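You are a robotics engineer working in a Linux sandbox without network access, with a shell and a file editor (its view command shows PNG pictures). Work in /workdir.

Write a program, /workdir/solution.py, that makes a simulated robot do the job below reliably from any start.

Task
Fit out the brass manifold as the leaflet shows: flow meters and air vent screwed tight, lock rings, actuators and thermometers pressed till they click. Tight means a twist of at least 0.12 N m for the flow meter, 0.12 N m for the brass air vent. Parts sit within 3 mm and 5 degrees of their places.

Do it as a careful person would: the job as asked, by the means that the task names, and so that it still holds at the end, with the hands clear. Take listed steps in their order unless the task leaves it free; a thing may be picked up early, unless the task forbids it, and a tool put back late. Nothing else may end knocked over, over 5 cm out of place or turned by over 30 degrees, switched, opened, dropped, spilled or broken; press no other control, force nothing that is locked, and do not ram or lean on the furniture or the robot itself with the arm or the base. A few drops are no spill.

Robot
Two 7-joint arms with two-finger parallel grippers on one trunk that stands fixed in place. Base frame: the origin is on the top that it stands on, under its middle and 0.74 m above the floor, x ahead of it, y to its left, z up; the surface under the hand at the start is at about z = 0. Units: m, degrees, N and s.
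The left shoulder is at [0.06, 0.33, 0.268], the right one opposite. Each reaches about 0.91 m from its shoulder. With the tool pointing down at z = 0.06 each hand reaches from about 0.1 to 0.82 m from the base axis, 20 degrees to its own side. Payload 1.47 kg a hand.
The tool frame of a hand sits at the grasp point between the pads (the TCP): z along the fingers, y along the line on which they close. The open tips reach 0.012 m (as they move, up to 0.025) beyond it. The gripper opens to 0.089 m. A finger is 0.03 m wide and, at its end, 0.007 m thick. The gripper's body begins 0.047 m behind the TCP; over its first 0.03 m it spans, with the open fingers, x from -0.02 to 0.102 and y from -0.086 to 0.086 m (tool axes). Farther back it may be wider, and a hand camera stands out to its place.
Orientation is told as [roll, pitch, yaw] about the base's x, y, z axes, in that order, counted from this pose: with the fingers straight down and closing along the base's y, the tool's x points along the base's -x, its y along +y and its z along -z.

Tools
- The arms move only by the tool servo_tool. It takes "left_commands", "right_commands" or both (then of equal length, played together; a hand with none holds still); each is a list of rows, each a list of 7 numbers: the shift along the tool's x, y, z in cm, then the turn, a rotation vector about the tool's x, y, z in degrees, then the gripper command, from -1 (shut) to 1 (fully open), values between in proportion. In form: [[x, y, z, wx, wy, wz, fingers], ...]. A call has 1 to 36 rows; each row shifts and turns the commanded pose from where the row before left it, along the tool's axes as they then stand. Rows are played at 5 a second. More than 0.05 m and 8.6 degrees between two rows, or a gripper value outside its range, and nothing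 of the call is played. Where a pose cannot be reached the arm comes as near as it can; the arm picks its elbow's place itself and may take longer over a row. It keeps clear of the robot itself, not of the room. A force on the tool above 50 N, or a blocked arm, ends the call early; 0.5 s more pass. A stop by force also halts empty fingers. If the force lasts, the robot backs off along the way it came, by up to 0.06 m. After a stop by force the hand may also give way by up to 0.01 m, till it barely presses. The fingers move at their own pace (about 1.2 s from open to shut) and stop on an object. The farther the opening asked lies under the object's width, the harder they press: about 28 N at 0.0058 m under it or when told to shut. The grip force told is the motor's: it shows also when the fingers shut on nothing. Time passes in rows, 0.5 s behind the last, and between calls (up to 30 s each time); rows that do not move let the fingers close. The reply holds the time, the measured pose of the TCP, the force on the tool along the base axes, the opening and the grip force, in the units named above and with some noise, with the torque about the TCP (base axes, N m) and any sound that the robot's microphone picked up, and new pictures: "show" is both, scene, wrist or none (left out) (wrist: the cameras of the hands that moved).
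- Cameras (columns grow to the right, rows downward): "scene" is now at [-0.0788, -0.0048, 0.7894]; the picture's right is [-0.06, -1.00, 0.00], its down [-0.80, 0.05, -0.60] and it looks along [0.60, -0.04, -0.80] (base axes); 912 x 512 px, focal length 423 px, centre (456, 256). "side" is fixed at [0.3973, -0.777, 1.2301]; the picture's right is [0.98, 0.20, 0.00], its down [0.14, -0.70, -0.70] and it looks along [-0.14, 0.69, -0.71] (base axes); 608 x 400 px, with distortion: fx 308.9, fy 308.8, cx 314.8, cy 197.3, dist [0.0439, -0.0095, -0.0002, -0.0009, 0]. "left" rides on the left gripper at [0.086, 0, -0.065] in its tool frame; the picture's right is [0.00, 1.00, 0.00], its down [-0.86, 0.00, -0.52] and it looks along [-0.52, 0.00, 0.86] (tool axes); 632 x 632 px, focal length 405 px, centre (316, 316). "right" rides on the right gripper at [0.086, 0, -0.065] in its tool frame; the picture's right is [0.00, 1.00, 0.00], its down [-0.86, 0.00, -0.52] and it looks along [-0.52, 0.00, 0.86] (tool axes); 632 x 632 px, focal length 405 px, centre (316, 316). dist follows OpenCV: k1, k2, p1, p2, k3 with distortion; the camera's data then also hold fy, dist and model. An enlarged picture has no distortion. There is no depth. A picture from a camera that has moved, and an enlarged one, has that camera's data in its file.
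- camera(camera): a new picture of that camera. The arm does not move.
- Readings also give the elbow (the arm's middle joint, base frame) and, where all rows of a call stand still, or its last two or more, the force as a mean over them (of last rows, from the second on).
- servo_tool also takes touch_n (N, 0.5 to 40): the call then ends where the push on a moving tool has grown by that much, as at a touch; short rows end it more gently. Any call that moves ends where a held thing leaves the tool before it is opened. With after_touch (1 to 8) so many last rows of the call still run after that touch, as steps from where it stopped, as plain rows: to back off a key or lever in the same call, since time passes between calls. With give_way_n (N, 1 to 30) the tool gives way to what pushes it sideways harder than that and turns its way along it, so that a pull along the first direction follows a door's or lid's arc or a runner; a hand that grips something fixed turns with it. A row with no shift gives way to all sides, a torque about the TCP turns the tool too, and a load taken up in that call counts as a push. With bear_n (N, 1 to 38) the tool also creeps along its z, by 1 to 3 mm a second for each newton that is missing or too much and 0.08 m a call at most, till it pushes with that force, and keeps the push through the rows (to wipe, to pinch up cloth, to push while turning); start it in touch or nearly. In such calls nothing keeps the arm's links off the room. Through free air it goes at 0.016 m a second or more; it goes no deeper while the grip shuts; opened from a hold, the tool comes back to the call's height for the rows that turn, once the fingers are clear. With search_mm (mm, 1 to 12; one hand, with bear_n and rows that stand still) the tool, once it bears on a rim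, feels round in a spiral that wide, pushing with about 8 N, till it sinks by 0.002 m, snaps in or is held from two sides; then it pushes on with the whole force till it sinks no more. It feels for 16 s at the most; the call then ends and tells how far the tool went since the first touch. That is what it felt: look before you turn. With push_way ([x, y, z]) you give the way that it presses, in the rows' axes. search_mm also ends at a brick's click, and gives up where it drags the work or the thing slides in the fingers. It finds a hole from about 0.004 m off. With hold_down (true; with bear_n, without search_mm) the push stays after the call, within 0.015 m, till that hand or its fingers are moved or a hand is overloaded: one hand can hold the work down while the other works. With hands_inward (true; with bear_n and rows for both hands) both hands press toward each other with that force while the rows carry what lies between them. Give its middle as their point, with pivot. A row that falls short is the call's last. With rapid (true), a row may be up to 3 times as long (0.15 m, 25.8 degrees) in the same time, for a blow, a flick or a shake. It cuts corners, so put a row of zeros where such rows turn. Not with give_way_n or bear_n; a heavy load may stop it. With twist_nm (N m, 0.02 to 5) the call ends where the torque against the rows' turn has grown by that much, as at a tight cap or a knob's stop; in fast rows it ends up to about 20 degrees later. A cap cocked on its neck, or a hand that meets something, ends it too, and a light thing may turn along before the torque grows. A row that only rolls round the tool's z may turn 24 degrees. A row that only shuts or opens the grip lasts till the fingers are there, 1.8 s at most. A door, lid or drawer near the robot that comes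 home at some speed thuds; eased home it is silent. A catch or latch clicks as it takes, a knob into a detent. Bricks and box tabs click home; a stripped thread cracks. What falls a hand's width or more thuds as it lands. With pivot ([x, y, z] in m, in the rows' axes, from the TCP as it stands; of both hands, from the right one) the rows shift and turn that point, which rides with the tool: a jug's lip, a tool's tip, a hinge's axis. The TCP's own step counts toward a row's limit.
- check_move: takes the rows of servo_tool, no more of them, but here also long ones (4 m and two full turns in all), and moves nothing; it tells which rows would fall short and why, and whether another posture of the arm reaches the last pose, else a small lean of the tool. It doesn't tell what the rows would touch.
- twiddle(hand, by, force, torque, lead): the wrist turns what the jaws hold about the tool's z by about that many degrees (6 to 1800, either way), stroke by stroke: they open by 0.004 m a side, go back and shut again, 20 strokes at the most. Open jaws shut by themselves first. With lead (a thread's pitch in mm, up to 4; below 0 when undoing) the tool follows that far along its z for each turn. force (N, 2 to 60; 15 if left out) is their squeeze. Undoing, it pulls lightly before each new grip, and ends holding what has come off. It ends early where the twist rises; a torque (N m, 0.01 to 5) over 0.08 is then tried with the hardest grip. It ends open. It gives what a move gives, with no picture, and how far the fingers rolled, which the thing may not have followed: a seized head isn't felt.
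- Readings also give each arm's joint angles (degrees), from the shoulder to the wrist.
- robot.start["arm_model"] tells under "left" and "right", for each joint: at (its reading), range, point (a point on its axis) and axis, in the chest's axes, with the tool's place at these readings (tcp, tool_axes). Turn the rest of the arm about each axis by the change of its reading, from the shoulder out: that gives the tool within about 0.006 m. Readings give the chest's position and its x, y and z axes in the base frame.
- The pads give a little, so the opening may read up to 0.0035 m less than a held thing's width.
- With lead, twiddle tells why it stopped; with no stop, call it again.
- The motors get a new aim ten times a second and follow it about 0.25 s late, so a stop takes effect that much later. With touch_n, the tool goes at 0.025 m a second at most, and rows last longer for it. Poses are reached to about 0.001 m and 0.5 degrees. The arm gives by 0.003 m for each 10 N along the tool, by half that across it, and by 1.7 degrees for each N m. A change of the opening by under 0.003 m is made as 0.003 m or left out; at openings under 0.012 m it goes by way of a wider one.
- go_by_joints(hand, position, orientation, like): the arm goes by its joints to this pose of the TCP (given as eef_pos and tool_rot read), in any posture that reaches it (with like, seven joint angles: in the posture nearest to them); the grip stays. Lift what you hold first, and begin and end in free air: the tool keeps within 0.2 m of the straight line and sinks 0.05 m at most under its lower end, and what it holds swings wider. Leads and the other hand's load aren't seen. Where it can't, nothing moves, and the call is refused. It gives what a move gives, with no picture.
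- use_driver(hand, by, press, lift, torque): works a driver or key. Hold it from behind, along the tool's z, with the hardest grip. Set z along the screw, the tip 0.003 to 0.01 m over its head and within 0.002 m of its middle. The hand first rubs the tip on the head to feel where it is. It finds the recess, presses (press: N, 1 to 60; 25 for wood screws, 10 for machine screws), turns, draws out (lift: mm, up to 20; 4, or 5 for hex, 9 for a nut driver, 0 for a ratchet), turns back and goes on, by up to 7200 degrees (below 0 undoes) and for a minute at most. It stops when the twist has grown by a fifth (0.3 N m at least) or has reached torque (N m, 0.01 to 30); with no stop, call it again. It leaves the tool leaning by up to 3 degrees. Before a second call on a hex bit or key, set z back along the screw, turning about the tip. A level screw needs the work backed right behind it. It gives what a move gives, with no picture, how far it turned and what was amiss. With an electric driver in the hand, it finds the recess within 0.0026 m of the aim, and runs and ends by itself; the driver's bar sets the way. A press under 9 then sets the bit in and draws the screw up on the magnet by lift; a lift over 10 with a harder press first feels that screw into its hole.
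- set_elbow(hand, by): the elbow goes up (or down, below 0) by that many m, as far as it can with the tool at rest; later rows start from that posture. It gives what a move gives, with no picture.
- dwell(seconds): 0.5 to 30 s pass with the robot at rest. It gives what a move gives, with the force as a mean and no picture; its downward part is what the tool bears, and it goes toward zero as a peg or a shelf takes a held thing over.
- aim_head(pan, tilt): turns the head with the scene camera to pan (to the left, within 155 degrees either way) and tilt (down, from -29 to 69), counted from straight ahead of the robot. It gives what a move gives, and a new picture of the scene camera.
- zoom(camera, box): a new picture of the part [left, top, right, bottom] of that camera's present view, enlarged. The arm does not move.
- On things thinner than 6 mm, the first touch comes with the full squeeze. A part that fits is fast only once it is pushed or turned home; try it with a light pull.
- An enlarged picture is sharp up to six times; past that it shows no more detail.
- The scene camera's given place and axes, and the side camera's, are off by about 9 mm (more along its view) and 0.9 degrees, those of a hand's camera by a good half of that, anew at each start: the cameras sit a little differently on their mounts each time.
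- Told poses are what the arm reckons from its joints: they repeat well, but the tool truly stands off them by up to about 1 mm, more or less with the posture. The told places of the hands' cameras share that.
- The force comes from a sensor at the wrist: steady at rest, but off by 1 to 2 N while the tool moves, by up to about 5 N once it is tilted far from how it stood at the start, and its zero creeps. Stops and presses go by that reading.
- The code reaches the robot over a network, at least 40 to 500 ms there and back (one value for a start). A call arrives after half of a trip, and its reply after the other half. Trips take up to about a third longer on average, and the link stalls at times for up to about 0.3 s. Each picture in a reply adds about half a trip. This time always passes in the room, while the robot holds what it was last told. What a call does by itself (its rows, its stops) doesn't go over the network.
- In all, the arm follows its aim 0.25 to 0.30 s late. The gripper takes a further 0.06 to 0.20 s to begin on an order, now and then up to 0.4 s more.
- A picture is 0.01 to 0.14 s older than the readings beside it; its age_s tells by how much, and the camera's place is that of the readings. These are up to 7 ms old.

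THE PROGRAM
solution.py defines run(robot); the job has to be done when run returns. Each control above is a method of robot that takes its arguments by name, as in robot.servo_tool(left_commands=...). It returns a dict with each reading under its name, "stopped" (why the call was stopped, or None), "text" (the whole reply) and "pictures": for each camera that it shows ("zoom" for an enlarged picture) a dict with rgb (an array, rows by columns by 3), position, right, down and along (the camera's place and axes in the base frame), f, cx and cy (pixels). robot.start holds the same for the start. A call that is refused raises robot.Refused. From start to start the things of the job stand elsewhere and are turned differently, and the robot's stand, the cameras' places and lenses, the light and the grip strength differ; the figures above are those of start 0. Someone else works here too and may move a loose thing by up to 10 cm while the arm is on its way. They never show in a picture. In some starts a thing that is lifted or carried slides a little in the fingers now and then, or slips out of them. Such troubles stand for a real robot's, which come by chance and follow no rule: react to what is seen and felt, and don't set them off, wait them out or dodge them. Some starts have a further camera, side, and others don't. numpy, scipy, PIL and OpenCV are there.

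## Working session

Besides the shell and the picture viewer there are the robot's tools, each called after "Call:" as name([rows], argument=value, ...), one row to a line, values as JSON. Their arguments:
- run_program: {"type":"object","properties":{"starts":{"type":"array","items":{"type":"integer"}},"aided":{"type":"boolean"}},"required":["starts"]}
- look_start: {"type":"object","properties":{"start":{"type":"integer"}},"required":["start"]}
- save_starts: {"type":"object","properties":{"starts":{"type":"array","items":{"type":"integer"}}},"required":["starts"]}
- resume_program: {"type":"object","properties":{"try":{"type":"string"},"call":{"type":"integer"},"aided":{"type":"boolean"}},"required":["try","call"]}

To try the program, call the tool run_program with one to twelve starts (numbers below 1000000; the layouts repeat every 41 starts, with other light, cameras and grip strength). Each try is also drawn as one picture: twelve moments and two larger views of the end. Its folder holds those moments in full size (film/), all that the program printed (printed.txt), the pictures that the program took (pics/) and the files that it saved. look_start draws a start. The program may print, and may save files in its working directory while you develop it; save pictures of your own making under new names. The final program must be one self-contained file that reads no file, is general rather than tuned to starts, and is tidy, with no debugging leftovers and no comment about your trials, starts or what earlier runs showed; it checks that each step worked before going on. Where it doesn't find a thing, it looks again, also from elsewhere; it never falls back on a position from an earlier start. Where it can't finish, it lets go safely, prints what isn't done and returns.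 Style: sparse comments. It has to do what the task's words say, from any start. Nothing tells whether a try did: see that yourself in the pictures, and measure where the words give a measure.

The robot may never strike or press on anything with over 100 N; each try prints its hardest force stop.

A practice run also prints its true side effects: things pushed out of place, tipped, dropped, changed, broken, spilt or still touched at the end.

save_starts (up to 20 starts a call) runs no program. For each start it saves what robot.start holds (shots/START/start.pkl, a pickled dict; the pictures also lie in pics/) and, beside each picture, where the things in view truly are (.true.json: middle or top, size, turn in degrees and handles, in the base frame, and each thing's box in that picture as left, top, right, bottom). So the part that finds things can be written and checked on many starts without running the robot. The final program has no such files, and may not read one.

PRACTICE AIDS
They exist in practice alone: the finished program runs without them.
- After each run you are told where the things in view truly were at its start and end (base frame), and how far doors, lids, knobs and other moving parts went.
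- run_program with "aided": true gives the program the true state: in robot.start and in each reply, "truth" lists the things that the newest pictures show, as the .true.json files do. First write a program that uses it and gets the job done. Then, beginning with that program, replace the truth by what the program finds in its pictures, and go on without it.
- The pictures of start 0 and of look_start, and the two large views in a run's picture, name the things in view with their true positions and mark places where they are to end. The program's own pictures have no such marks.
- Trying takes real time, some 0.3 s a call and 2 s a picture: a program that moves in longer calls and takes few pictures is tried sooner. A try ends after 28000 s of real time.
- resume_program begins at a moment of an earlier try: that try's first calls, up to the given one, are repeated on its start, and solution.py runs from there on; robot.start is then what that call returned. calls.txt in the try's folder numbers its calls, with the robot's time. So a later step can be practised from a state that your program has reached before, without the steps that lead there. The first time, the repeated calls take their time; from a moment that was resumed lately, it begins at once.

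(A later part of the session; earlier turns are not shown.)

```bash
cd /workdir && cat src/e_arm.py
```

```text
# ---------------------------------------------------------------- the arms

OPEN = 0.089


def reach_of_tips(width):
    """How far the finger tips stand beyond the TCP at this opening."""
    return 0.055 * np.sqrt(1 - (0.645 - (OPEN - width) / 0.11) ** 2) - 0.030


def finger_boxes(width, pad=0):
    """Pads, their backs, knuckles and links in the tool's axes, grown by pad mm."""
    inner, tip = 500 * width, 1000 * reach_of_tips(width)
    sizes = ((15.5, 7.2, 0, 45), (9, 14.5, 8, 45), (13, 22, 44, 52), (13, 32, 52, 62), (13, 42, 62, 100))
    return [Box((-x - pad, x + pad), (side * (inner - pad / 2), side * (inner + y + pad)), (tip - z1, tip - z0 + pad))
            for x, y, z0, z1 in sizes for side in (-1, 1)]


HAND_BODY = np.vstack([box.shell(0.011) for box in (Box((-22, 22), (-45, 45), (-80, -47)), Box((22, 103), (-46, 46), (-120, -47)),
                                                    Box((-42, 42), (-62, 62), (-170, -80)))])


@functools.lru_cache(64)
def hand_points(width):
    return np.vstack([box.shell(0.006) for box in finger_boxes(width)] + [HAND_BODY])


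class Grasp(Frame):
    """The tool in a part's axes, and the part's width between the pads."""

    def __init__(self, frame, width):
        super().__init__(frame.p, frame.R)
        self.width = width


def grasp_at(height, width, lean, depth, side=0.0, roll=0):
    """The tool leans camera up by so many degrees, its tips so deep past that height of the part's axis."""
    R = turn([np.radians(roll), 0, 0]) @ DOWNWARD @ turn([0, np.radians(lean), 0])
    return Grasp(Frame(height * UP + R @ [side, 0, depth - reach_of_tips(width)], R), width)


def tools_at(frame, grasp):
    """The poses of the tool with this grasp of a part at this frame, from above or from the side."""
    level = bearing(np.cross(UP, frame.axis) @ frame.R) - bearing(grasp.R[:, int(abs(grasp.R[2, 1]) < 0.7)])
    tools = [frame * Frame(R=turn(UP * (level + spin))) * grasp for spin in np.radians(np.arange(0, 360, 10))]
    return [tool for tool in tools if tool.axis[2] < 0.1]


def pad_corners(width):
    return np.array([[x, y * (width / 2 + 0.007), reach_of_tips(width)] for x in (-0.0155, 0.0155) for y in (-1, 1)])


def grasps(kind, frame):
    """Ways to hold a part for its seat that keep the hand off the floor: a few for each lean, the plainest first."""
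    band, reach, corners = np.outer(np.arange(*kind.band, 0.0005), UP), reach_of_tips(kind.width), pad_corners(kind.width)
    found, stride = [], 9 if frame.tilt < 10 else 1
    for lean in np.arange(-14, 15) * 11.25:
        options = []
        for depth, side in itertools.product((6, 3, 0, -3), range(-12, 13, 3)):
            grasp = grasp_at(kind.pinch, kind.width, lean, depth / 1000, side / 1000)
            x, _, z = grasp.local(band).T
            contact = 0.5 * np.sum((np.abs(x) < 0.014) & (z < reach - 0.0015) & (z > -0.01))
            if contact >= 4 and (abs(lean) > 80 or grasp(corners)[:, 2].min() > (0.007 if kind.screwed else 0.0015)):
                options.append((abs(lean) / 12 + (lean < 0) + (6 - depth) / 4 + abs(side) / 5 + max(0, 7 - contact) / 2, grasp))
        options = ((cost, grasp) for cost, grasp in sorted(options, key=lambda option: option[0])
                   if any(gap(tool(corners), FLOORS).min() > 0.0018 for tool in tools_at(frame, grasp)[::stride]))
        found += itertools.islice(options, 3)
    return [grasp for _, grasp in sorted(found, key=lambda option: option[0])]


def pinches(kind, frame):
    """Any ways to lift a part, end to end or across its axis, the steepest first."""
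    shape, reach, sides = kind.shape, reach_of_tips(OPEN), (0, -0.008, 0.008, -0.012, 0.012)
    found = [grasp_at(shape.middle[2], shape.height, 0, 0.002, side, roll) for side in sides for roll in (-90, 90)]
    for height, lean, side in itertools.product(np.arange(0.002, shape.height, 0.006), range(-165, 181, 15), sides[:3]):
        x, y, z = grasp_at(height, OPEN, lean, 0.001, side).local(shape.hull).T
        half = np.abs(y[(np.abs(x) < 0.017) & (z < reach + 0.001)]).max(initial=0)
        borne = (np.abs(x) < 0.013) & (np.abs(z - reach + 0.015) < 0.0145) & (np.abs(y) > half - 0.0002)
        if borne.sum() >= 4 and z.min() > reach - 0.05:
            found.append(grasp_at(height, 2 * half, lean, 0.001, side))
    slants = [min((tool.axis[2] for tool in tools_at(frame, grasp)), default=1) for grasp in found]
    costs = [slant + 5 * abs(grasp.local(shape.middle)[0]) for slant, grasp in zip(slants, found)]
    return [found[i] for i in np.argsort(costs) if slants[i] < -0.5]


class Chain:
    """An arm's kinematics in the base frame."""

    def __init__(self, start, hand):
        model = start['arm_model'][hand]
        chest = Frame(start['chest position'], np.array(start['chest axes']).T)
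        self.zero, self.limits = np.radians(model['at']), np.radians(model['range'])
        self.points, self.axes = chest(model['point']), unit(np.array(model['axis']) @ chest.R.T)
        self.tool = chest * Frame(model['tcp'], Rotation.from_matrix(np.array(model['tool_axes']).T).as_matrix())
        self.shoulder = self.points[1]

    def forward(self, q):
        frame, points, axes = Frame(), [], []
        for point, axis, angle in zip(self.points, self.axes, q - self.zero):
            points.append(frame(point))
            axes.append(frame.R @ axis)
            R = turn(axis * angle)
            frame = frame * Frame(point - R @ point, R)
        return frame * self.tool, np.array(points), np.array(axes)

    def spans(self, goal):
        """A quick test whether the wrist is near enough to the shoulder."""
        x, y, z = goal.local(self.shoulder)
        return np.hypot(z + 0.247, np.hypot(x, y) - 0.076) < 0.642

    def solve(self, goal):
        """Joint angles with the elbow straight above the arm and room to every limit, or None."""
        q = np.radians([0, 15, 0, 110, 0, 55, 0])
        tool, _, axes = self.forward(q)
        q[0] = wrap(bearing(goal.p - self.shoulder) - bearing(tool.p - self.shoulder)) * axes[0, 2]
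        tool, _, axes = self.forward(q)
        q[6] = wrap(bearing(goal.R[:, 1]) - bearing(tool.R[:, 1])) * axes[6, 2]
        low = np.maximum(self.limits[:, 0] + 0.1, np.radians([-180, -90, -1, 42, -130, -95, -155]))
        high = np.minimum(self.limits[:, 1] - 0.1, np.radians([180, 120, 1, 180, 130, 180, 155]))
        for _ in range(30):
            tool, points, axes = self.forward(q)
            miss = np.r_[goal.p - tool.p, 0.2 * turn_of(goal.R @ tool.R.T)]
            if np.linalg.norm(miss) < 3e-4:
                return q if abs(q[5]) > 0.2 else None
            J = np.vstack([np.cross(axes, tool.p - points).T, 0.2 * axes.T]) * [1, 1, 0, 1, 1, 1, 1]
            step = J.T @ np.linalg.solve(J @ J.T + 1e-4 * np.eye(6), miss)
            q = np.clip(q + step * min(1, 0.4 / np.abs(step).max()), low, high)
        return None

    def links(self, q):
        """Points along the middle of the arm, from halfway up the upper arm to the hand."""
        tool, points, _ = self.forward(q)
        bends = [(points[1] + points[2]) / 2, points[2], points[3], points[5], points[6], tool([0, 0, -0.15])]
        return np.vstack([np.linspace(a, b, 8) for a, b in zip(bends, bends[1:])])


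class Arm:
    """One arm with its hand and camera. Frames are in the kit's axes, as this arm finds them."""

    def __init__(self, robot, hand, world, readings):
        self.robot, self.hand, self.world, self.readings = robot, hand, world, readings
        self.chain = Chain(robot.start, hand)
        self.kit, self.calibrated, self.parked = Frame(), False, False
        picture = robot.start['pictures'][hand]
        axes = Rotation.from_matrix(np.array([picture['right'], picture['down'], picture['along']]).T)
        self.eye = self.told.inverse() * Frame(picture['position'], axes.as_matrix())
        self.opening = OPEN
        self.part = self.hold = self.span = self.taken_at = None
        self.unloaded, self.clicked = np.zeros(3), False

    def read(self, name):
        return np.array(self.readings[f'{self.hand}_{name}'], float)

    @property
    def told(self):
        return Frame(self.read('eef_pos'), Rotation.from_euler('xyz', self.read('tool_rot'), degrees=True).as_matrix() @ DOWNWARD)

    @property
    def tool(self):
        return self.kit.inverse() * self.told

    @property
    def force(self):
        return self.read('wrist_force') @ self.kit.R

    @property
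    def width(self):
        return float(self.read('grip_width'))

    @property
    def carried(self):
        return self.tool * self.hold

    @property
    def grasp(self):
        return Grasp(self.hold.inverse(), self.span)

    @property
    def shoulder(self):
        return self.kit.local(self.chain.shoulder)

    def call(self, control, **arguments):
        try:
            reply = getattr(self.robot, control)(**arguments)
        except self.robot.Refused as refusal:
            raise Setback(f'{control} was refused: {refusal}')
        self.readings.update(reply)
        self.clicked |= any(sound in str(reply.get('heard')) for sound in ('snap', 'click'))
        if self.part and (self.width < self.span / 2 or 'left the tool' in (reply['stopped'] or '')):
            part = self.part
            part.frame, part.state, self.part = self.carried, 'lost', None
            raise Setback(f'the {part.kind.name} slipped out of the fingers')
        return reply

    def play(self, rows, **options):
        """Plays rows of shift (m) and turn (radians) in the tool's axes."""
        fingers = 2 * self.opening / OPEN - 1
        rows = [[float(v) for v in (*row[:3] * 100, *np.degrees(row[3:]), fingers)] for row in rows]
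        for first in range(0, len(rows), 36):
            reply = self.call('servo_tool', **{f'{self.hand}_commands': rows[first:first + 36], 'show': 'none', **options})
            if reply['stopped']:
                break
        return reply

    def rows(self, goals, step):
        rows, last = [], self.tool
        for goal in goals:
            shift, swing = goal.p - last.p, turn_of(last.R.T @ goal.R)
            n = int(max(np.linalg.norm(shift) / step, np.degrees(np.linalg.norm(swing)) / 8)) + 1
            rows += [np.r_[shift @ last.R @ turn(swing * i / n), swing] / n for i in range(n)]
            last = goal
        return rows

    def move(self, *goals, step=0.035, **options):
        reply = self.play(self.rows(goals, step), **options)
        if reply['stopped']:
            raise Setback(f"the {self.hand} arm was stopped: {reply['stopped']}")
        return reply

    def miss(self, goal):
        return np.linalg.norm(goal.p - self.tool.p) + 0.05 * np.linalg.norm(turn_of(goal.R @ self.tool.R.T))

    def settle(self, goal, within=0.0006):
        for _ in range(3):
            if self.miss(goal) > within:
                self.move(goal, touch_n=10)
        if self.miss(goal) > 0.003:
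            raise Setback(f'the {self.hand} arm falls short')

    def feel(self, goal, newtons, step=0.005):
        """Moves towards the goal; true if something was touched on the way."""
        return bool(self.play(self.rows([goal], step), touch_n=newtons)['stopped'])

    def descend(self, goal):
        if self.feel(goal, 6):
            raise Setback(f'the {self.hand} hand met something on its way down')

    def tare(self):
        self.unloaded, self.clicked = self.force, False

    def bear(self, newtons, travel):
        """Bears down in steps, giving way sideways, up to a click, that force or that much travel; then eases off."""
        lowest = self.tool.p[2] - travel
        for _ in range(24):
            push = self.force - self.unloaded
            if self.clicked or self.tool.p[2] < lowest or push[2] > newtons - 1.5:
                break
            shift = np.r_[np.clip(push[:2] * 0.00025, -0.001, 0.001), -0.00042 * min(newtons - push[2], 7)]
            self.play([np.r_[shift @ self.tool.R / 3, 0, 0, 0]] * 3, touch_n=12)
        self.ease_off()

    def ease_off(self):
        for _ in range(6):
            push = self.force - self.unloaded
            if np.linalg.norm(push) > 2.5:
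                self.play([np.r_[push * [0.00025, 0.00025, 0.00038] @ self.tool.R / 2, 0, 0, 0]] * 2)

    def feel_for_hole(self):
        self.play([STILL] * 2, bear_n=9, search_mm=4, push_way=(-UP @ self.tool.R).tolist())
        self.ease_off()

    def grip(self, opening):
        if opening != self.opening:
            self.opening = opening
            self.play([STILL])

    def let_go(self, state, opening):
        part, self.part = self.part, None
        part.frame, part.state = self.carried, state
        self.grip(opening)

    def look(self):
        picture = self.play([STILL], show='wrist')['pictures'][self.hand]
        hand = [(box, self.eye.inverse()) for box in finger_boxes(self.width, 1)]
        if self.part:
            hand.append((self.part.kind.shape, self.eye.inverse() * self.hold))
        view = View(picture, self.tool * self.eye, hand)
        self.world.balance(view)
        return view

    def correct(self, view, x):
        """Takes over a nudge of the camera that the manifold's picture asks for."""
        nudge = Frame().nudged(x, 0.1 * UP)
        self.kit, view.camera = self.kit * nudge.inverse(), nudge * view.camera

    def look_at_manifold(self):
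        view = self.look()
        x = self.world.align(view)
        if x is not None:
            self.correct(view, x)
        return view

    def joints_for(self, tool):
        q = self.chain.solve(self.kit * tool)
        if q is not None:
            links = self.kit.local(self.chain.links(q))
            if gap(links, self.world.solids() + [(LeafletZone, Frame())], 0.07).min() > 0.055:
                return q
        return None

    def load(self):
        points = hand_points(self.width)
        return np.vstack([points, self.hold(self.part.kind.shape.hull)]) if self.part else points

    def above(self, tool, points=None):
        """The tool raised till everything that it carries clears everything on the board."""
        lowest = tool(self.load() if points is None else points)[:, 2].min()
        return tool.shifted(UP * max(0, self.world.ceiling() + 0.015 - lowest))

    def rise(self):
        goal = self.above(self.tool)
        if goal.p[2] > self.tool.p[2] + 0.003:
            self.move(self.tool.shifted(UP * min(0.015, goal.p[2] - self.tool.p[2])), step=0.008)
            self.move(goal, step=0.025)

    def travel(self, goal):
        """Over the top of everything to a goal in free air, turning the way that the joints allow."""
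        self.parked = False
        self.rise()
        start, q0, q1 = self.tool, np.radians(self.read('joint angles')), self.chain.solve(self.kit * goal)
        if q1 is None:
            raise Setback(f'the {self.hand} arm does not reach')
        points, path = self.load(), []
        n = int(max(np.linalg.norm(goal.p - start.p) / 0.034, np.degrees(np.abs(q1 - q0).max()) / 9)) + 1
        for share in np.arange(1, n) / n:
            R = self.kit.R.T @ self.chain.forward(q0 + share * (q1 - q0))[0].R
            tool = self.above(Frame(start.p + share * (goal.p - start.p), R), points)
            while self.calibrated and LeafletZone.distance(tool(points)).min() < 0.005:
                tool = tool.shifted(0.01 * UP)
            path.append(tool)
        self.move(*path, goal, step=0.03 if self.part else 0.045)
        if self.miss(goal) > 0.006 or abs(self.read('joint angles')[2]) > 60:
            self.repose(goal)

    def repose(self, goal):
        """Takes the elbow-up posture by the joints, well above the work."""
        toward = unit((self.shoulder - goal.p) * [1, 1, 0]) * max(0, np.linalg.norm((self.shoulder - goal.p)[:2]) - 0.55)
        high = goal.shifted(toward + UP * max(0, 0.36 - goal.p[2]))
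        q = self.chain.solve(self.kit * high)
        if q is None:
            raise Setback(f'the {self.hand} arm does not reach')
        self.move(Frame(high.p, self.tool.R))
        self.by_joints(self.kit * high, q)
        self.move(goal)

    def by_joints(self, told, q):
        angles = Rotation.from_matrix(told.R @ DOWNWARD).as_euler('xyz', degrees=True)
        self.call('go_by_joints', hand=self.hand, position=told.p.tolist(), orientation=angles.tolist(),
                  like=np.degrees(q).tolist())

    def outward(self, point, swing=0, lean=0):
        """The tool at a point, its camera swung so many degrees from straight away from the shoulder."""
        heading = bearing(np.array(point) - self.shoulder) + np.radians(180 + swing)
        return Frame(point, turn(UP * heading) @ DOWNWARD @ turn([0, np.radians(lean), 0]))

    def resting_place(self):
        return self.outward(self.kit.local([0.42, self.chain.shoulder[1] * 1.15, 0.38]))

    def unfold(self):
        goal = self.resting_place()
        self.move(self.tool.shifted(UP * max(0, goal.p[2] - self.tool.p[2])), Frame(goal.p, self.tool.R))
        self.by_joints(self.kit * goal, self.chain.solve(self.kit * goal))
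        self.parked = True

    def park(self):
        if not self.parked:
            self.travel(self.resting_place())
            self.parked = True

    def stance(self, frame, grasp, opening, part=None):
        """The best tool pose for this grasp of a part at this frame, with room for the fingers open and shut, or None."""
        points, shut = hand_points(round(opening, 3)), hand_points(round(grasp.width, 3))
        carried = np.vstack([points, grasp.inverse().p])
        leaflet = Frame([min(0, frame.p[0] + 0.11), 0, 0])
        solids = self.world.solids(part) + [(LeafletZone, leaflet)]
        tools = [tool for tool in tools_at(frame, grasp) if gap(tool(pad_corners(opening)), solids, 0.002).min() > 0.0012]
        swings = [wrap(bearing(np.cross(tool.R[:, 1], -UP)) - bearing(tool.p - self.shoulder)) / 1.6 for tool in tools]
        best, least = None, np.inf
        for cost, tool in sorted(((s * s + 4 * abs(t.R[2, 1]), t) for s, t in zip(swings, tools)), key=lambda option: option[0]):
            raised = self.above(tool, carried)
            if cost > least or not self.chain.spans(self.kit * raised):
                continue
            swept = np.vstack([tool(points), tool(shut), tool(points[::3]) + 0.015 * UP, tool(points[1::3]) + 0.04 * UP])
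            gaps = np.array([gap(swept, [solid], 0.009).min() for solid in solids])
            cost += np.sum((1 - gaps / 0.009) ** 2) * 4
            if gaps.min() > 0.0012 and cost < least and all(self.joints_for(t) is not None for t in (tool, raised)):
                best, least = tool, cost
        return best
```

```bash
cd /workdir && cat src/f_job.py
```

```text
# ---------------------------------------------------------------- the job

SIDES = ((0, 25), (70, 10), (-70, 10))
Take = collections.namedtuple('Take', 'arm grasp opening tool')


class Job:
    def __init__(self, robot):
        self.world, readings = World(), dict(robot.start)
        self.arms = [Arm(robot, hand, self.world, readings) for hand in HANDS]

    @property
    def holder(self):
        return next((arm for arm in self.arms if arm.part), None)

    def nearest(self, *points):
        return sorted(self.arms, key=lambda arm: max(np.linalg.norm((p - arm.shoulder)[:2]) for p in points))

    def use(self, arm):
        for other in self.arms:
            if other is not arm:
                other.park()
        if not arm.calibrated:
            self.calibrate(arm)
        return arm

    # ------------------------------------------------------------ looking

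    def find_kit(self):
        for arm in self.arms:
            arm.kit, arm.calibrated = Frame(), False
        spots = [(x, y, side) for x, y in ((0.5, 0.17), (0.66, 0.2), (0.5, 0.4), (0.38, 0.1)) for side in (-1, 1)]
        for x, y, side in spots:
            arm, other = self.arms[::side]
            other.park()
            arm.travel(arm.outward([x, side * y, 0.37], lean=30))
            view = arm.look()
            for guess in list(self.world.guesses(view)):
                view.camera = guess.inverse() * arm.told * arm.eye
                x = self.world.align(view, wide=True)
                if x is not None:
                    arm.kit = guess
                    arm.correct(view, x)
                    arm.kit = other.kit = Frame(arm.kit.p * [1, 1, 0], turn(UP * bearing(arm.kit.R[:, 0])))
                    return
        raise Setback('the manifold is not in sight')

    def vantage(self, arm, target, height, swing=0, lean=0):
        """A pose within reach from which the camera has the target well in view."""
        tool = arm.outward(target * [1, 1, 0] + height * UP, swing, lean)
        ray = (tool * arm.eye).R @ unit(np.array([0, -0.2, 1]))
        camera = (tool * arm.eye).p
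        tool = tool.shifted((target - camera - ray * (target[2] - camera[2]) / ray[2]) * [1, 1, 0])
        for back in np.arange(0, 0.16, 0.02):
            goal = arm.above(tool.shifted(back * unit((arm.shoulder - tool.p) * [1, 1, 0])))
            if arm.joints_for(goal) is not None and LeafletZone.distance(goal(arm.load())).min() > 0.01:
                return goal
        return None

    def calibrate(self, arm):
        """Finds the kit's frame and the camera's place on the hand from several sides of the manifold."""
        arm.grip(OPEN)
        shots = []
        for swing, lean, height in ((0, 30, 0.24), (95, 0, 0.21), (0, 0, 0.2), (-95, 0, 0.21), (50, 15, 0.2), (-50, 15, 0.2)):
            goal = self.vantage(arm, np.array([0, -0.02, 0.1]), height, swing, lean)
            if goal is not None and len(shots) < 4:
                arm.travel(goal)
                view = arm.look()
                x = self.world.align(view, wide=True)
                if x is not None:
                    shots.append((view, arm.tool, x))
        if len(shots) < 3:
            raise Setback(f'the {arm.hand} camera does not make out the manifold')

        def camera(x, i):
            tool = Frame().nudged(x[:6], 0.1 * UP) * shots[i][1]
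            return (tool * arm.eye.nudged(x[6:12])).nudged(x[12 + 6 * i:18 + 6 * i], 0.1 * UP)

        sightings = [self.world.manifold(shot[0], lambda x, i=i: camera(x, i)) for i, shot in enumerate(shots)]
        sigma = np.r_[spread((30, 30, 1.5), (0.1, 0.1, 5)), spread(5, 0.6), np.tile(spread(0.4, 0.06), len(shots))]
        x = refine(sightings, np.r_[np.zeros(12), np.ravel([shot[2] for shot in shots])], sigma, (3, 3, 2, 2))
        arm.kit = arm.kit * Frame().nudged(x[:6], 0.1 * UP).inverse()
        arm.eye, arm.calibrated = arm.eye.nudged(x[6:12]), True

    def view_of(self, target, swing=0, lean=25):
        """A picture of the target from whichever arm gets there, or None."""
        for arm in self.nearest(target):
            goal = self.vantage(arm, target, 0.2, swing, lean)
            if goal is not None:
                self.use(arm).grip(OPEN)
                arm.travel(goal)
                return arm.look_at_manifold() if np.linalg.norm(target[:2]) < 0.15 else arm.look()
        return None

    def find(self, kind, seat):
        """Looks for missing parts of the kind: where they were last, then all over the board and from other sides."""
        spots = [part.frame.p for part in self.world.of('lost', kind)]
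        spots += sorted(np.array([[0, -0.26, 0], [0, 0.26, 0], [0, 0, 0]]),
                        key=lambda spot: np.linalg.norm(spot - spots[0]) if spots else 0)
        for (side, passes), spot in itertools.product(zip(SIDES + ((0, 0),), (2, 2, 2, 3)), spots):
            view = self.world.missing(kind) and self.view_of(np.r_[spot[:2], 0.04], *side)
            if view:
                for part in self.world.of('lost', kind):
                    if not self.world.of('seated') and self.world.in_seat(view, part, seat, FOUND):
                        part.state = 'seated'
                self.world.update(view, [kind], passes)

    def check_hold(self, arm, view):
        """Measures how the held part sits in the fingers."""
        tool, hold = arm.tool, arm.hold
        pinch, sigma = UP * (reach_of_tips(arm.span) - 0.006), spread((1.5, 0.4, 1.5), (0.3, 1.5, 0.3))
        view.hand = view.hand[:-1]
        sighting = Sighting(view, arm.part.kind.shape, lambda x: (tool * arm.eye, tool * hold.nudged(x, pinch)), [])
        near = refine([sighting], sighting.scan(STILL, offsets(1.5, 0.5, 1.5, ry=2, step=0.5), 2)[0], sigma)
        far = sighting.scan(STILL, offsets(8, 0, 10, ry=16, turn_step=2), 3)[0]
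        far = refine([sighting], sighting.scan(far, offsets(2, 0.5, 2, ry=3, step=0.5), 2)[0], 3 * sigma)
        near_score, far_score = sighting.score(near)[0], sighting.score(far)[0]
        if max(near_score, far_score) > 0.25:
            arm.hold = hold.nudged(far if far_score > near_score + 0.06 else near, pinch)

    def check_seat(self, arm, part, seat):
        """Measures the part in its seat, from where the hand is or else from other sides."""
        views = itertools.chain([arm.look_at_manifold()], (self.view_of(seat.p, *side) for side in SIDES))
        if not any(view and self.world.in_seat(view, part, seat) for view in views):
            part.state = 'lost'
            raise Setback(f'the {part.kind.name} is not in its seat')

    def inspect(self, arm, part, seat):
        """Makes sure by eye that the part is home."""
        kind = part.kind
        arm.rise()
        self.check_seat(arm, part, seat)
        if part.frame.p[2] > kind.home + 0.0025 or part.frame.tilt > 5:
            raise Setback(f'the {kind.name} is not home')
        part.frame, part.state = Frame(np.r_[seat.p[:2], kind.home]), 'fast'

    # ------------------------------------------------------------ planning

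    def takes(self, part, seat, ways=grasps):
        """Each way to take the part, the plainest first."""
        for grasp, arm in itertools.product(ways(part.kind, part.frame), self.nearest(part.middle, seat.p)):
            for opening in grasp.width + np.array([0.014, 0.008] if ways is grasps else [0.01, 0.005]):
                tool = arm.stance(part.frame, grasp, opening, part)
                if tool:
                    yield Take(arm, grasp, opening, tool)
                    break

    def take_for(self, part, goal, takes):
        """The first of the takes with which the part can be brought to the goal, or None."""
        return next((take for take in takes if take.arm.stance(goal, take.grasp, take.grasp.width + 0.006, part)), None)

    def rests(self, part):
        """Frames just over the board from which the part can be let go, the more upright ones first."""
        spots = list(itertools.islice(self.world.clear_spots(part), 6))
        others = [solid for solid in self.world.solids(part) if solid[0] not in (TABLE, BOARD)]
        frames = (frame for rise in part.kind.lies for spot in spots for frame in resting(part.kind, spot, rise, 45))
        return (frame.shifted(0.0022 * UP) for frame in frames if gap(frame(part.kind.shape.hull), others).min() > 0.003)

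    def plan_relay(self, part, seat):
        """A take and a rest from which the part can go straight to its seat or, failing that, is any better off."""
        takes, frame = list(self.takes(part, seat))[::2], part.frame
        cramped, second_best = not takes, None
        takes += itertools.islice(self.takes(part, seat, pinches), 8)
        for rest in self.rests(part):
            take = rest.tilt < frame.tilt + 70 and self.take_for(part, rest, takes)
            if take:
                part.frame = rest
                direct = self.take_for(part, seat, self.takes(part, seat))
                part.frame = frame
                if direct:
                    return take, rest
                if not second_best and (cramped or rest.tilt < frame.tilt - 20):
                    second_best = take, rest
        return second_best

    # ------------------------------------------------------------ handling

    def hover(self, arm, tool, opening):
        self.use(arm).rise()
        arm.grip(opening)
        if arm.miss(arm.above(tool)) > 0.005:
            arm.travel(arm.above(tool))

    def aim_at(self, arm, part, tool):
        """Looks again; gives the tool pose moved along with the part."""
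        middle, axis = part.middle, part.frame.axis
        self.world.update(arm.look())
        if part.state != 'loose' or np.linalg.norm(part.middle - middle) > 0.005 or angle_between(axis, part.frame.axis) > 8:
            raise Setback(f'the {part.kind.name} is no longer where it was')
        return tool.nudged(np.r_[part.middle - middle, UP * turn_of(swing_onto(axis, part.frame.axis))], middle)

    def pick(self, part, arm, grasp, opening, tool):
        self.hover(arm, tool, opening)
        tool = self.aim_at(arm, part, tool)
        headroom = part.frame(part.kind.shape.hull)[:, 2].max() + 0.01 - tool(arm.load())[:, 2].min()
        for lift in (headroom, 0):
            arm.descend(tool.shifted(lift * UP))
            tool = self.aim_at(arm, part, tool)
        arm.settle(tool)
        arm.grip(0)
        if abs(arm.width - grasp.width) > 0.0035:
            part.state = 'lost'
            arm.grip(min(OPEN, max(opening, arm.width + 0.01)))
            raise Setback(f'the fingers did not close on the {part.kind.name} as they should')
        hold, way_out = arm.tool.inverse() * part.frame, self.world.way_out(part)
        centring = -arm.tool.local(tool.p) * [0, 1, 0]
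        arm.hold, arm.span, arm.taken_at = hold.shifted(centring), grasp.width, arm.tool
        arm.part, part.state = part, 'held'
        if way_out.any():
            arm.feel(arm.tool.shifted(way_out + 0.004 * UP), 8)
        arm.rise()

    def bring(self, goal, standoff):
        """Carries the held part to so far over the goal; gives the tool pose at which it is at the goal."""
        arm = self.holder
        tool = arm.stance(goal, arm.grasp, arm.span + 0.006)
        if tool is None:
            raise Setback(f'the {arm.part.kind.name} can not be brought to its place in this grip')

        def pose():
            R = swing_onto((tool * arm.hold).axis, goal.axis) @ tool.R
            return Frame(goal.p - R @ arm.hold.p, R)

        arm.travel(arm.above(pose()))
        self.check_hold(arm, arm.look_at_manifold())
        arm.descend(pose().shifted(UP * standoff))
        arm.settle(pose().shifted(UP * standoff))
        arm.tare()
        return pose()

    def set_down(self, rest=None):
        """Leaves a held part at the given rest, at any free one or else where it was taken."""
        arm = self.holder
        if not arm:
            return
        width = arm.span + 0.006
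        rest = rest or next((rest for rest in self.rests(arm.part) if arm.stance(rest, arm.grasp, width)), None)
        if rest:
            tool = self.bring(rest, 0.003)
        else:
            tool = arm.taken_at
            arm.travel(arm.above(tool))
        arm.feel(tool.shifted(-0.007 * UP), 3, step=0.002)
        arm.let_go('loose', width + 0.004)
        arm.rise()

    def fetch(self, kind, seat):
        """Takes up a part of the kind, fallen ones first; one that lies too awkwardly is laid anew instead."""
        parts = sorted(self.world.of('loose', kind), key=lambda part: (part.frame.tilt < 10, part.frame.p[0]))
        for part in parts:
            take = self.take_for(part, seat, self.takes(part, seat))
            if take:
                return self.pick(part, *take)
        for part in parts:
            relay = self.plan_relay(part, seat)
            if relay:
                self.pick(part, *relay[0])
                self.set_down(relay[1])
                raise Setback(f'the {kind.name} had to be laid anew')
        raise DeadEnd(f'no {kind.name} is to be found that a hand can take')

    def insert(self, seat):
        """Lowers the held part into its seat; where it catches, it bears on it lightly and feels round for the way in."""
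        arm, kind = self.holder, self.holder.part.kind

        def sinks(tool):
            if arm.carried.p[2] > kind.rest + 0.0016:
                arm.feel(Frame(np.r_[arm.tool.p[:2], tool.p[2] - 0.003], tool.R), 4, step=0.002)
            return arm.carried.p[2] < kind.rest + 0.0016

        for _ in range(2):
            tool = self.bring(seat, kind.entry - kind.rest + 0.004)
            if sinks(tool):
                return
            for coax in (lambda: arm.bear(9, 0.002), arm.feel_for_hole, lambda: arm.bear(12, 0.002)):
                coax()
                if sinks(tool):
                    return
        raise Setback(f'the {kind.name} did not enter its seat')

    def approach(self, part, seat, grasps, opening):
        """Brings open fingers to a seated part, in the first of the grasps that a hand can make."""
        for grasp, arm in itertools.product(grasps, self.nearest(seat.p)):
            tool = arm.stance(seat, grasp, opening, part)
            if tool:
                self.hover(arm, tool, opening)
                self.check_seat(arm, part, seat)
                self.hover(arm, tool, opening)
                tool = tool.shifted(UP * (part.frame.p[2] - seat.p[2]))
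                arm.descend(tool)
                arm.settle(tool)
                return arm
        raise Setback(f'no hand reaches the {part.kind.name} in its seat')

    def screw(self, part, seat):
        """Turns the part tight, in a new grip from straight above unless it is held so already."""
        kind, arm = part.kind, self.holder
        plain = grasp_at(kind.pinch, kind.width, 0, 0.006)
        in_line = (arm and arm.tool.tilt > 178 and np.linalg.norm(arm.hold.p[:2]) < 0.002
                   and abs(arm.hold.p[2] - plain.p[2]) < 0.004)
        if arm:
            arm.let_go('seated', arm.opening if in_line else kind.width + 0.01)
        if not in_line:
            arm = self.approach(part, seat, [plain], kind.width + 0.012)
        for degrees in (1440, 540):
            reply = arm.call('twiddle', hand=arm.hand, by=degrees, force=20, torque=0.2, lead=2.0)
            arm.opening = arm.width
            if reply['stopped']:
                break
        if 'twist' not in (reply['stopped'] or ''):
            part.state = 'lost'
            raise Setback(f'the {kind.name} did not come tight')
        return arm

    def press(self, part, seat):
        """Pushes the part home in the grip or, if it slides in the fingers first, with their tips."""
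        kind, arm = part.kind, self.holder
        if arm:
            arm.bear(38, arm.carried.p[2] - kind.home + 0.0015)
            arm.let_go('seated', kind.width + 0.008)
            if arm.clicked:
                return arm
        opening, height = kind.crown
        tips = [grasp_at(height + 0.004, opening, lean, 0, 0.014 * (lean > 0)) for lean in (0, 12, 24, 34, 45)]
        arm = self.approach(part, seat, tips, opening + 0.008)
        arm.grip(opening)
        arm.tare()
        if not arm.feel(arm.tool.shifted(UP * (kind.home - kind.rest - 0.007)), 4, step=0.002):
            part.state = 'lost'
            raise Setback(f'the finger tips missed the {kind.name}')
        arm.bear(42, kind.rest - kind.home + 0.003)
        arm.grip(opening + 0.008)
        return arm

    # ------------------------------------------------------------ the leaflet's steps

    def prepare(self):
        for arm in self.arms:
            if not arm.parked:
                arm.unfold()
        self.find_kit()
        for y in (0.26, -0.26):
            view = self.view_of(np.array([0, y, 0.03]))
            if view:
                self.world.update(view, KINDS)

    def fit(self, kind, seat):
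        """One step, taken up wherever an earlier go at it ended."""
        self.set_down()
        if not self.world.of('seated'):
            self.find(kind, seat)
        if not self.world.of('seated'):
            self.fetch(kind, seat)
            self.insert(seat)
        part = (self.world.of('held') + self.world.of('seated'))[0]
        self.inspect((self.screw if kind.screwed else self.press)(part, seat), part, seat)

    def persist(self, action, *arguments, goes=12):
        while goes > 0:
            try:
                action(*arguments)
                return True
            except Setback as setback:
                print(f'Setback: {setback}.')
                goes -= 6 if isinstance(setback, DeadEnd) else 1
            for arm in self.arms:
                with contextlib.suppress(Setback):
                    arm.rise()
        return False

    def run(self):
        undone = list(LEAFLET)
        try:
            going = self.persist(self.prepare, goes=3)
            while going and undone:
                kind, x, y = undone[0]
                going = self.persist(self.fit, kind, at(x, y, 1000 * kind.rest))
                if going:
                    undone.pop(0)
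        finally:
            for action in [self.set_down] + [arm.park for arm in self.arms]:
                self.persist(action, goes=3)
            for kind, x, y in undone:
                print(f"Not done: the {kind.name} on the {'FLOW' if x == FLOW else 'RETURN'} bar, {y} mm from the middle loop.")
        if not undone:
            print('The manifold is fitted out.')


def run(robot):
    Job(robot).run()
```

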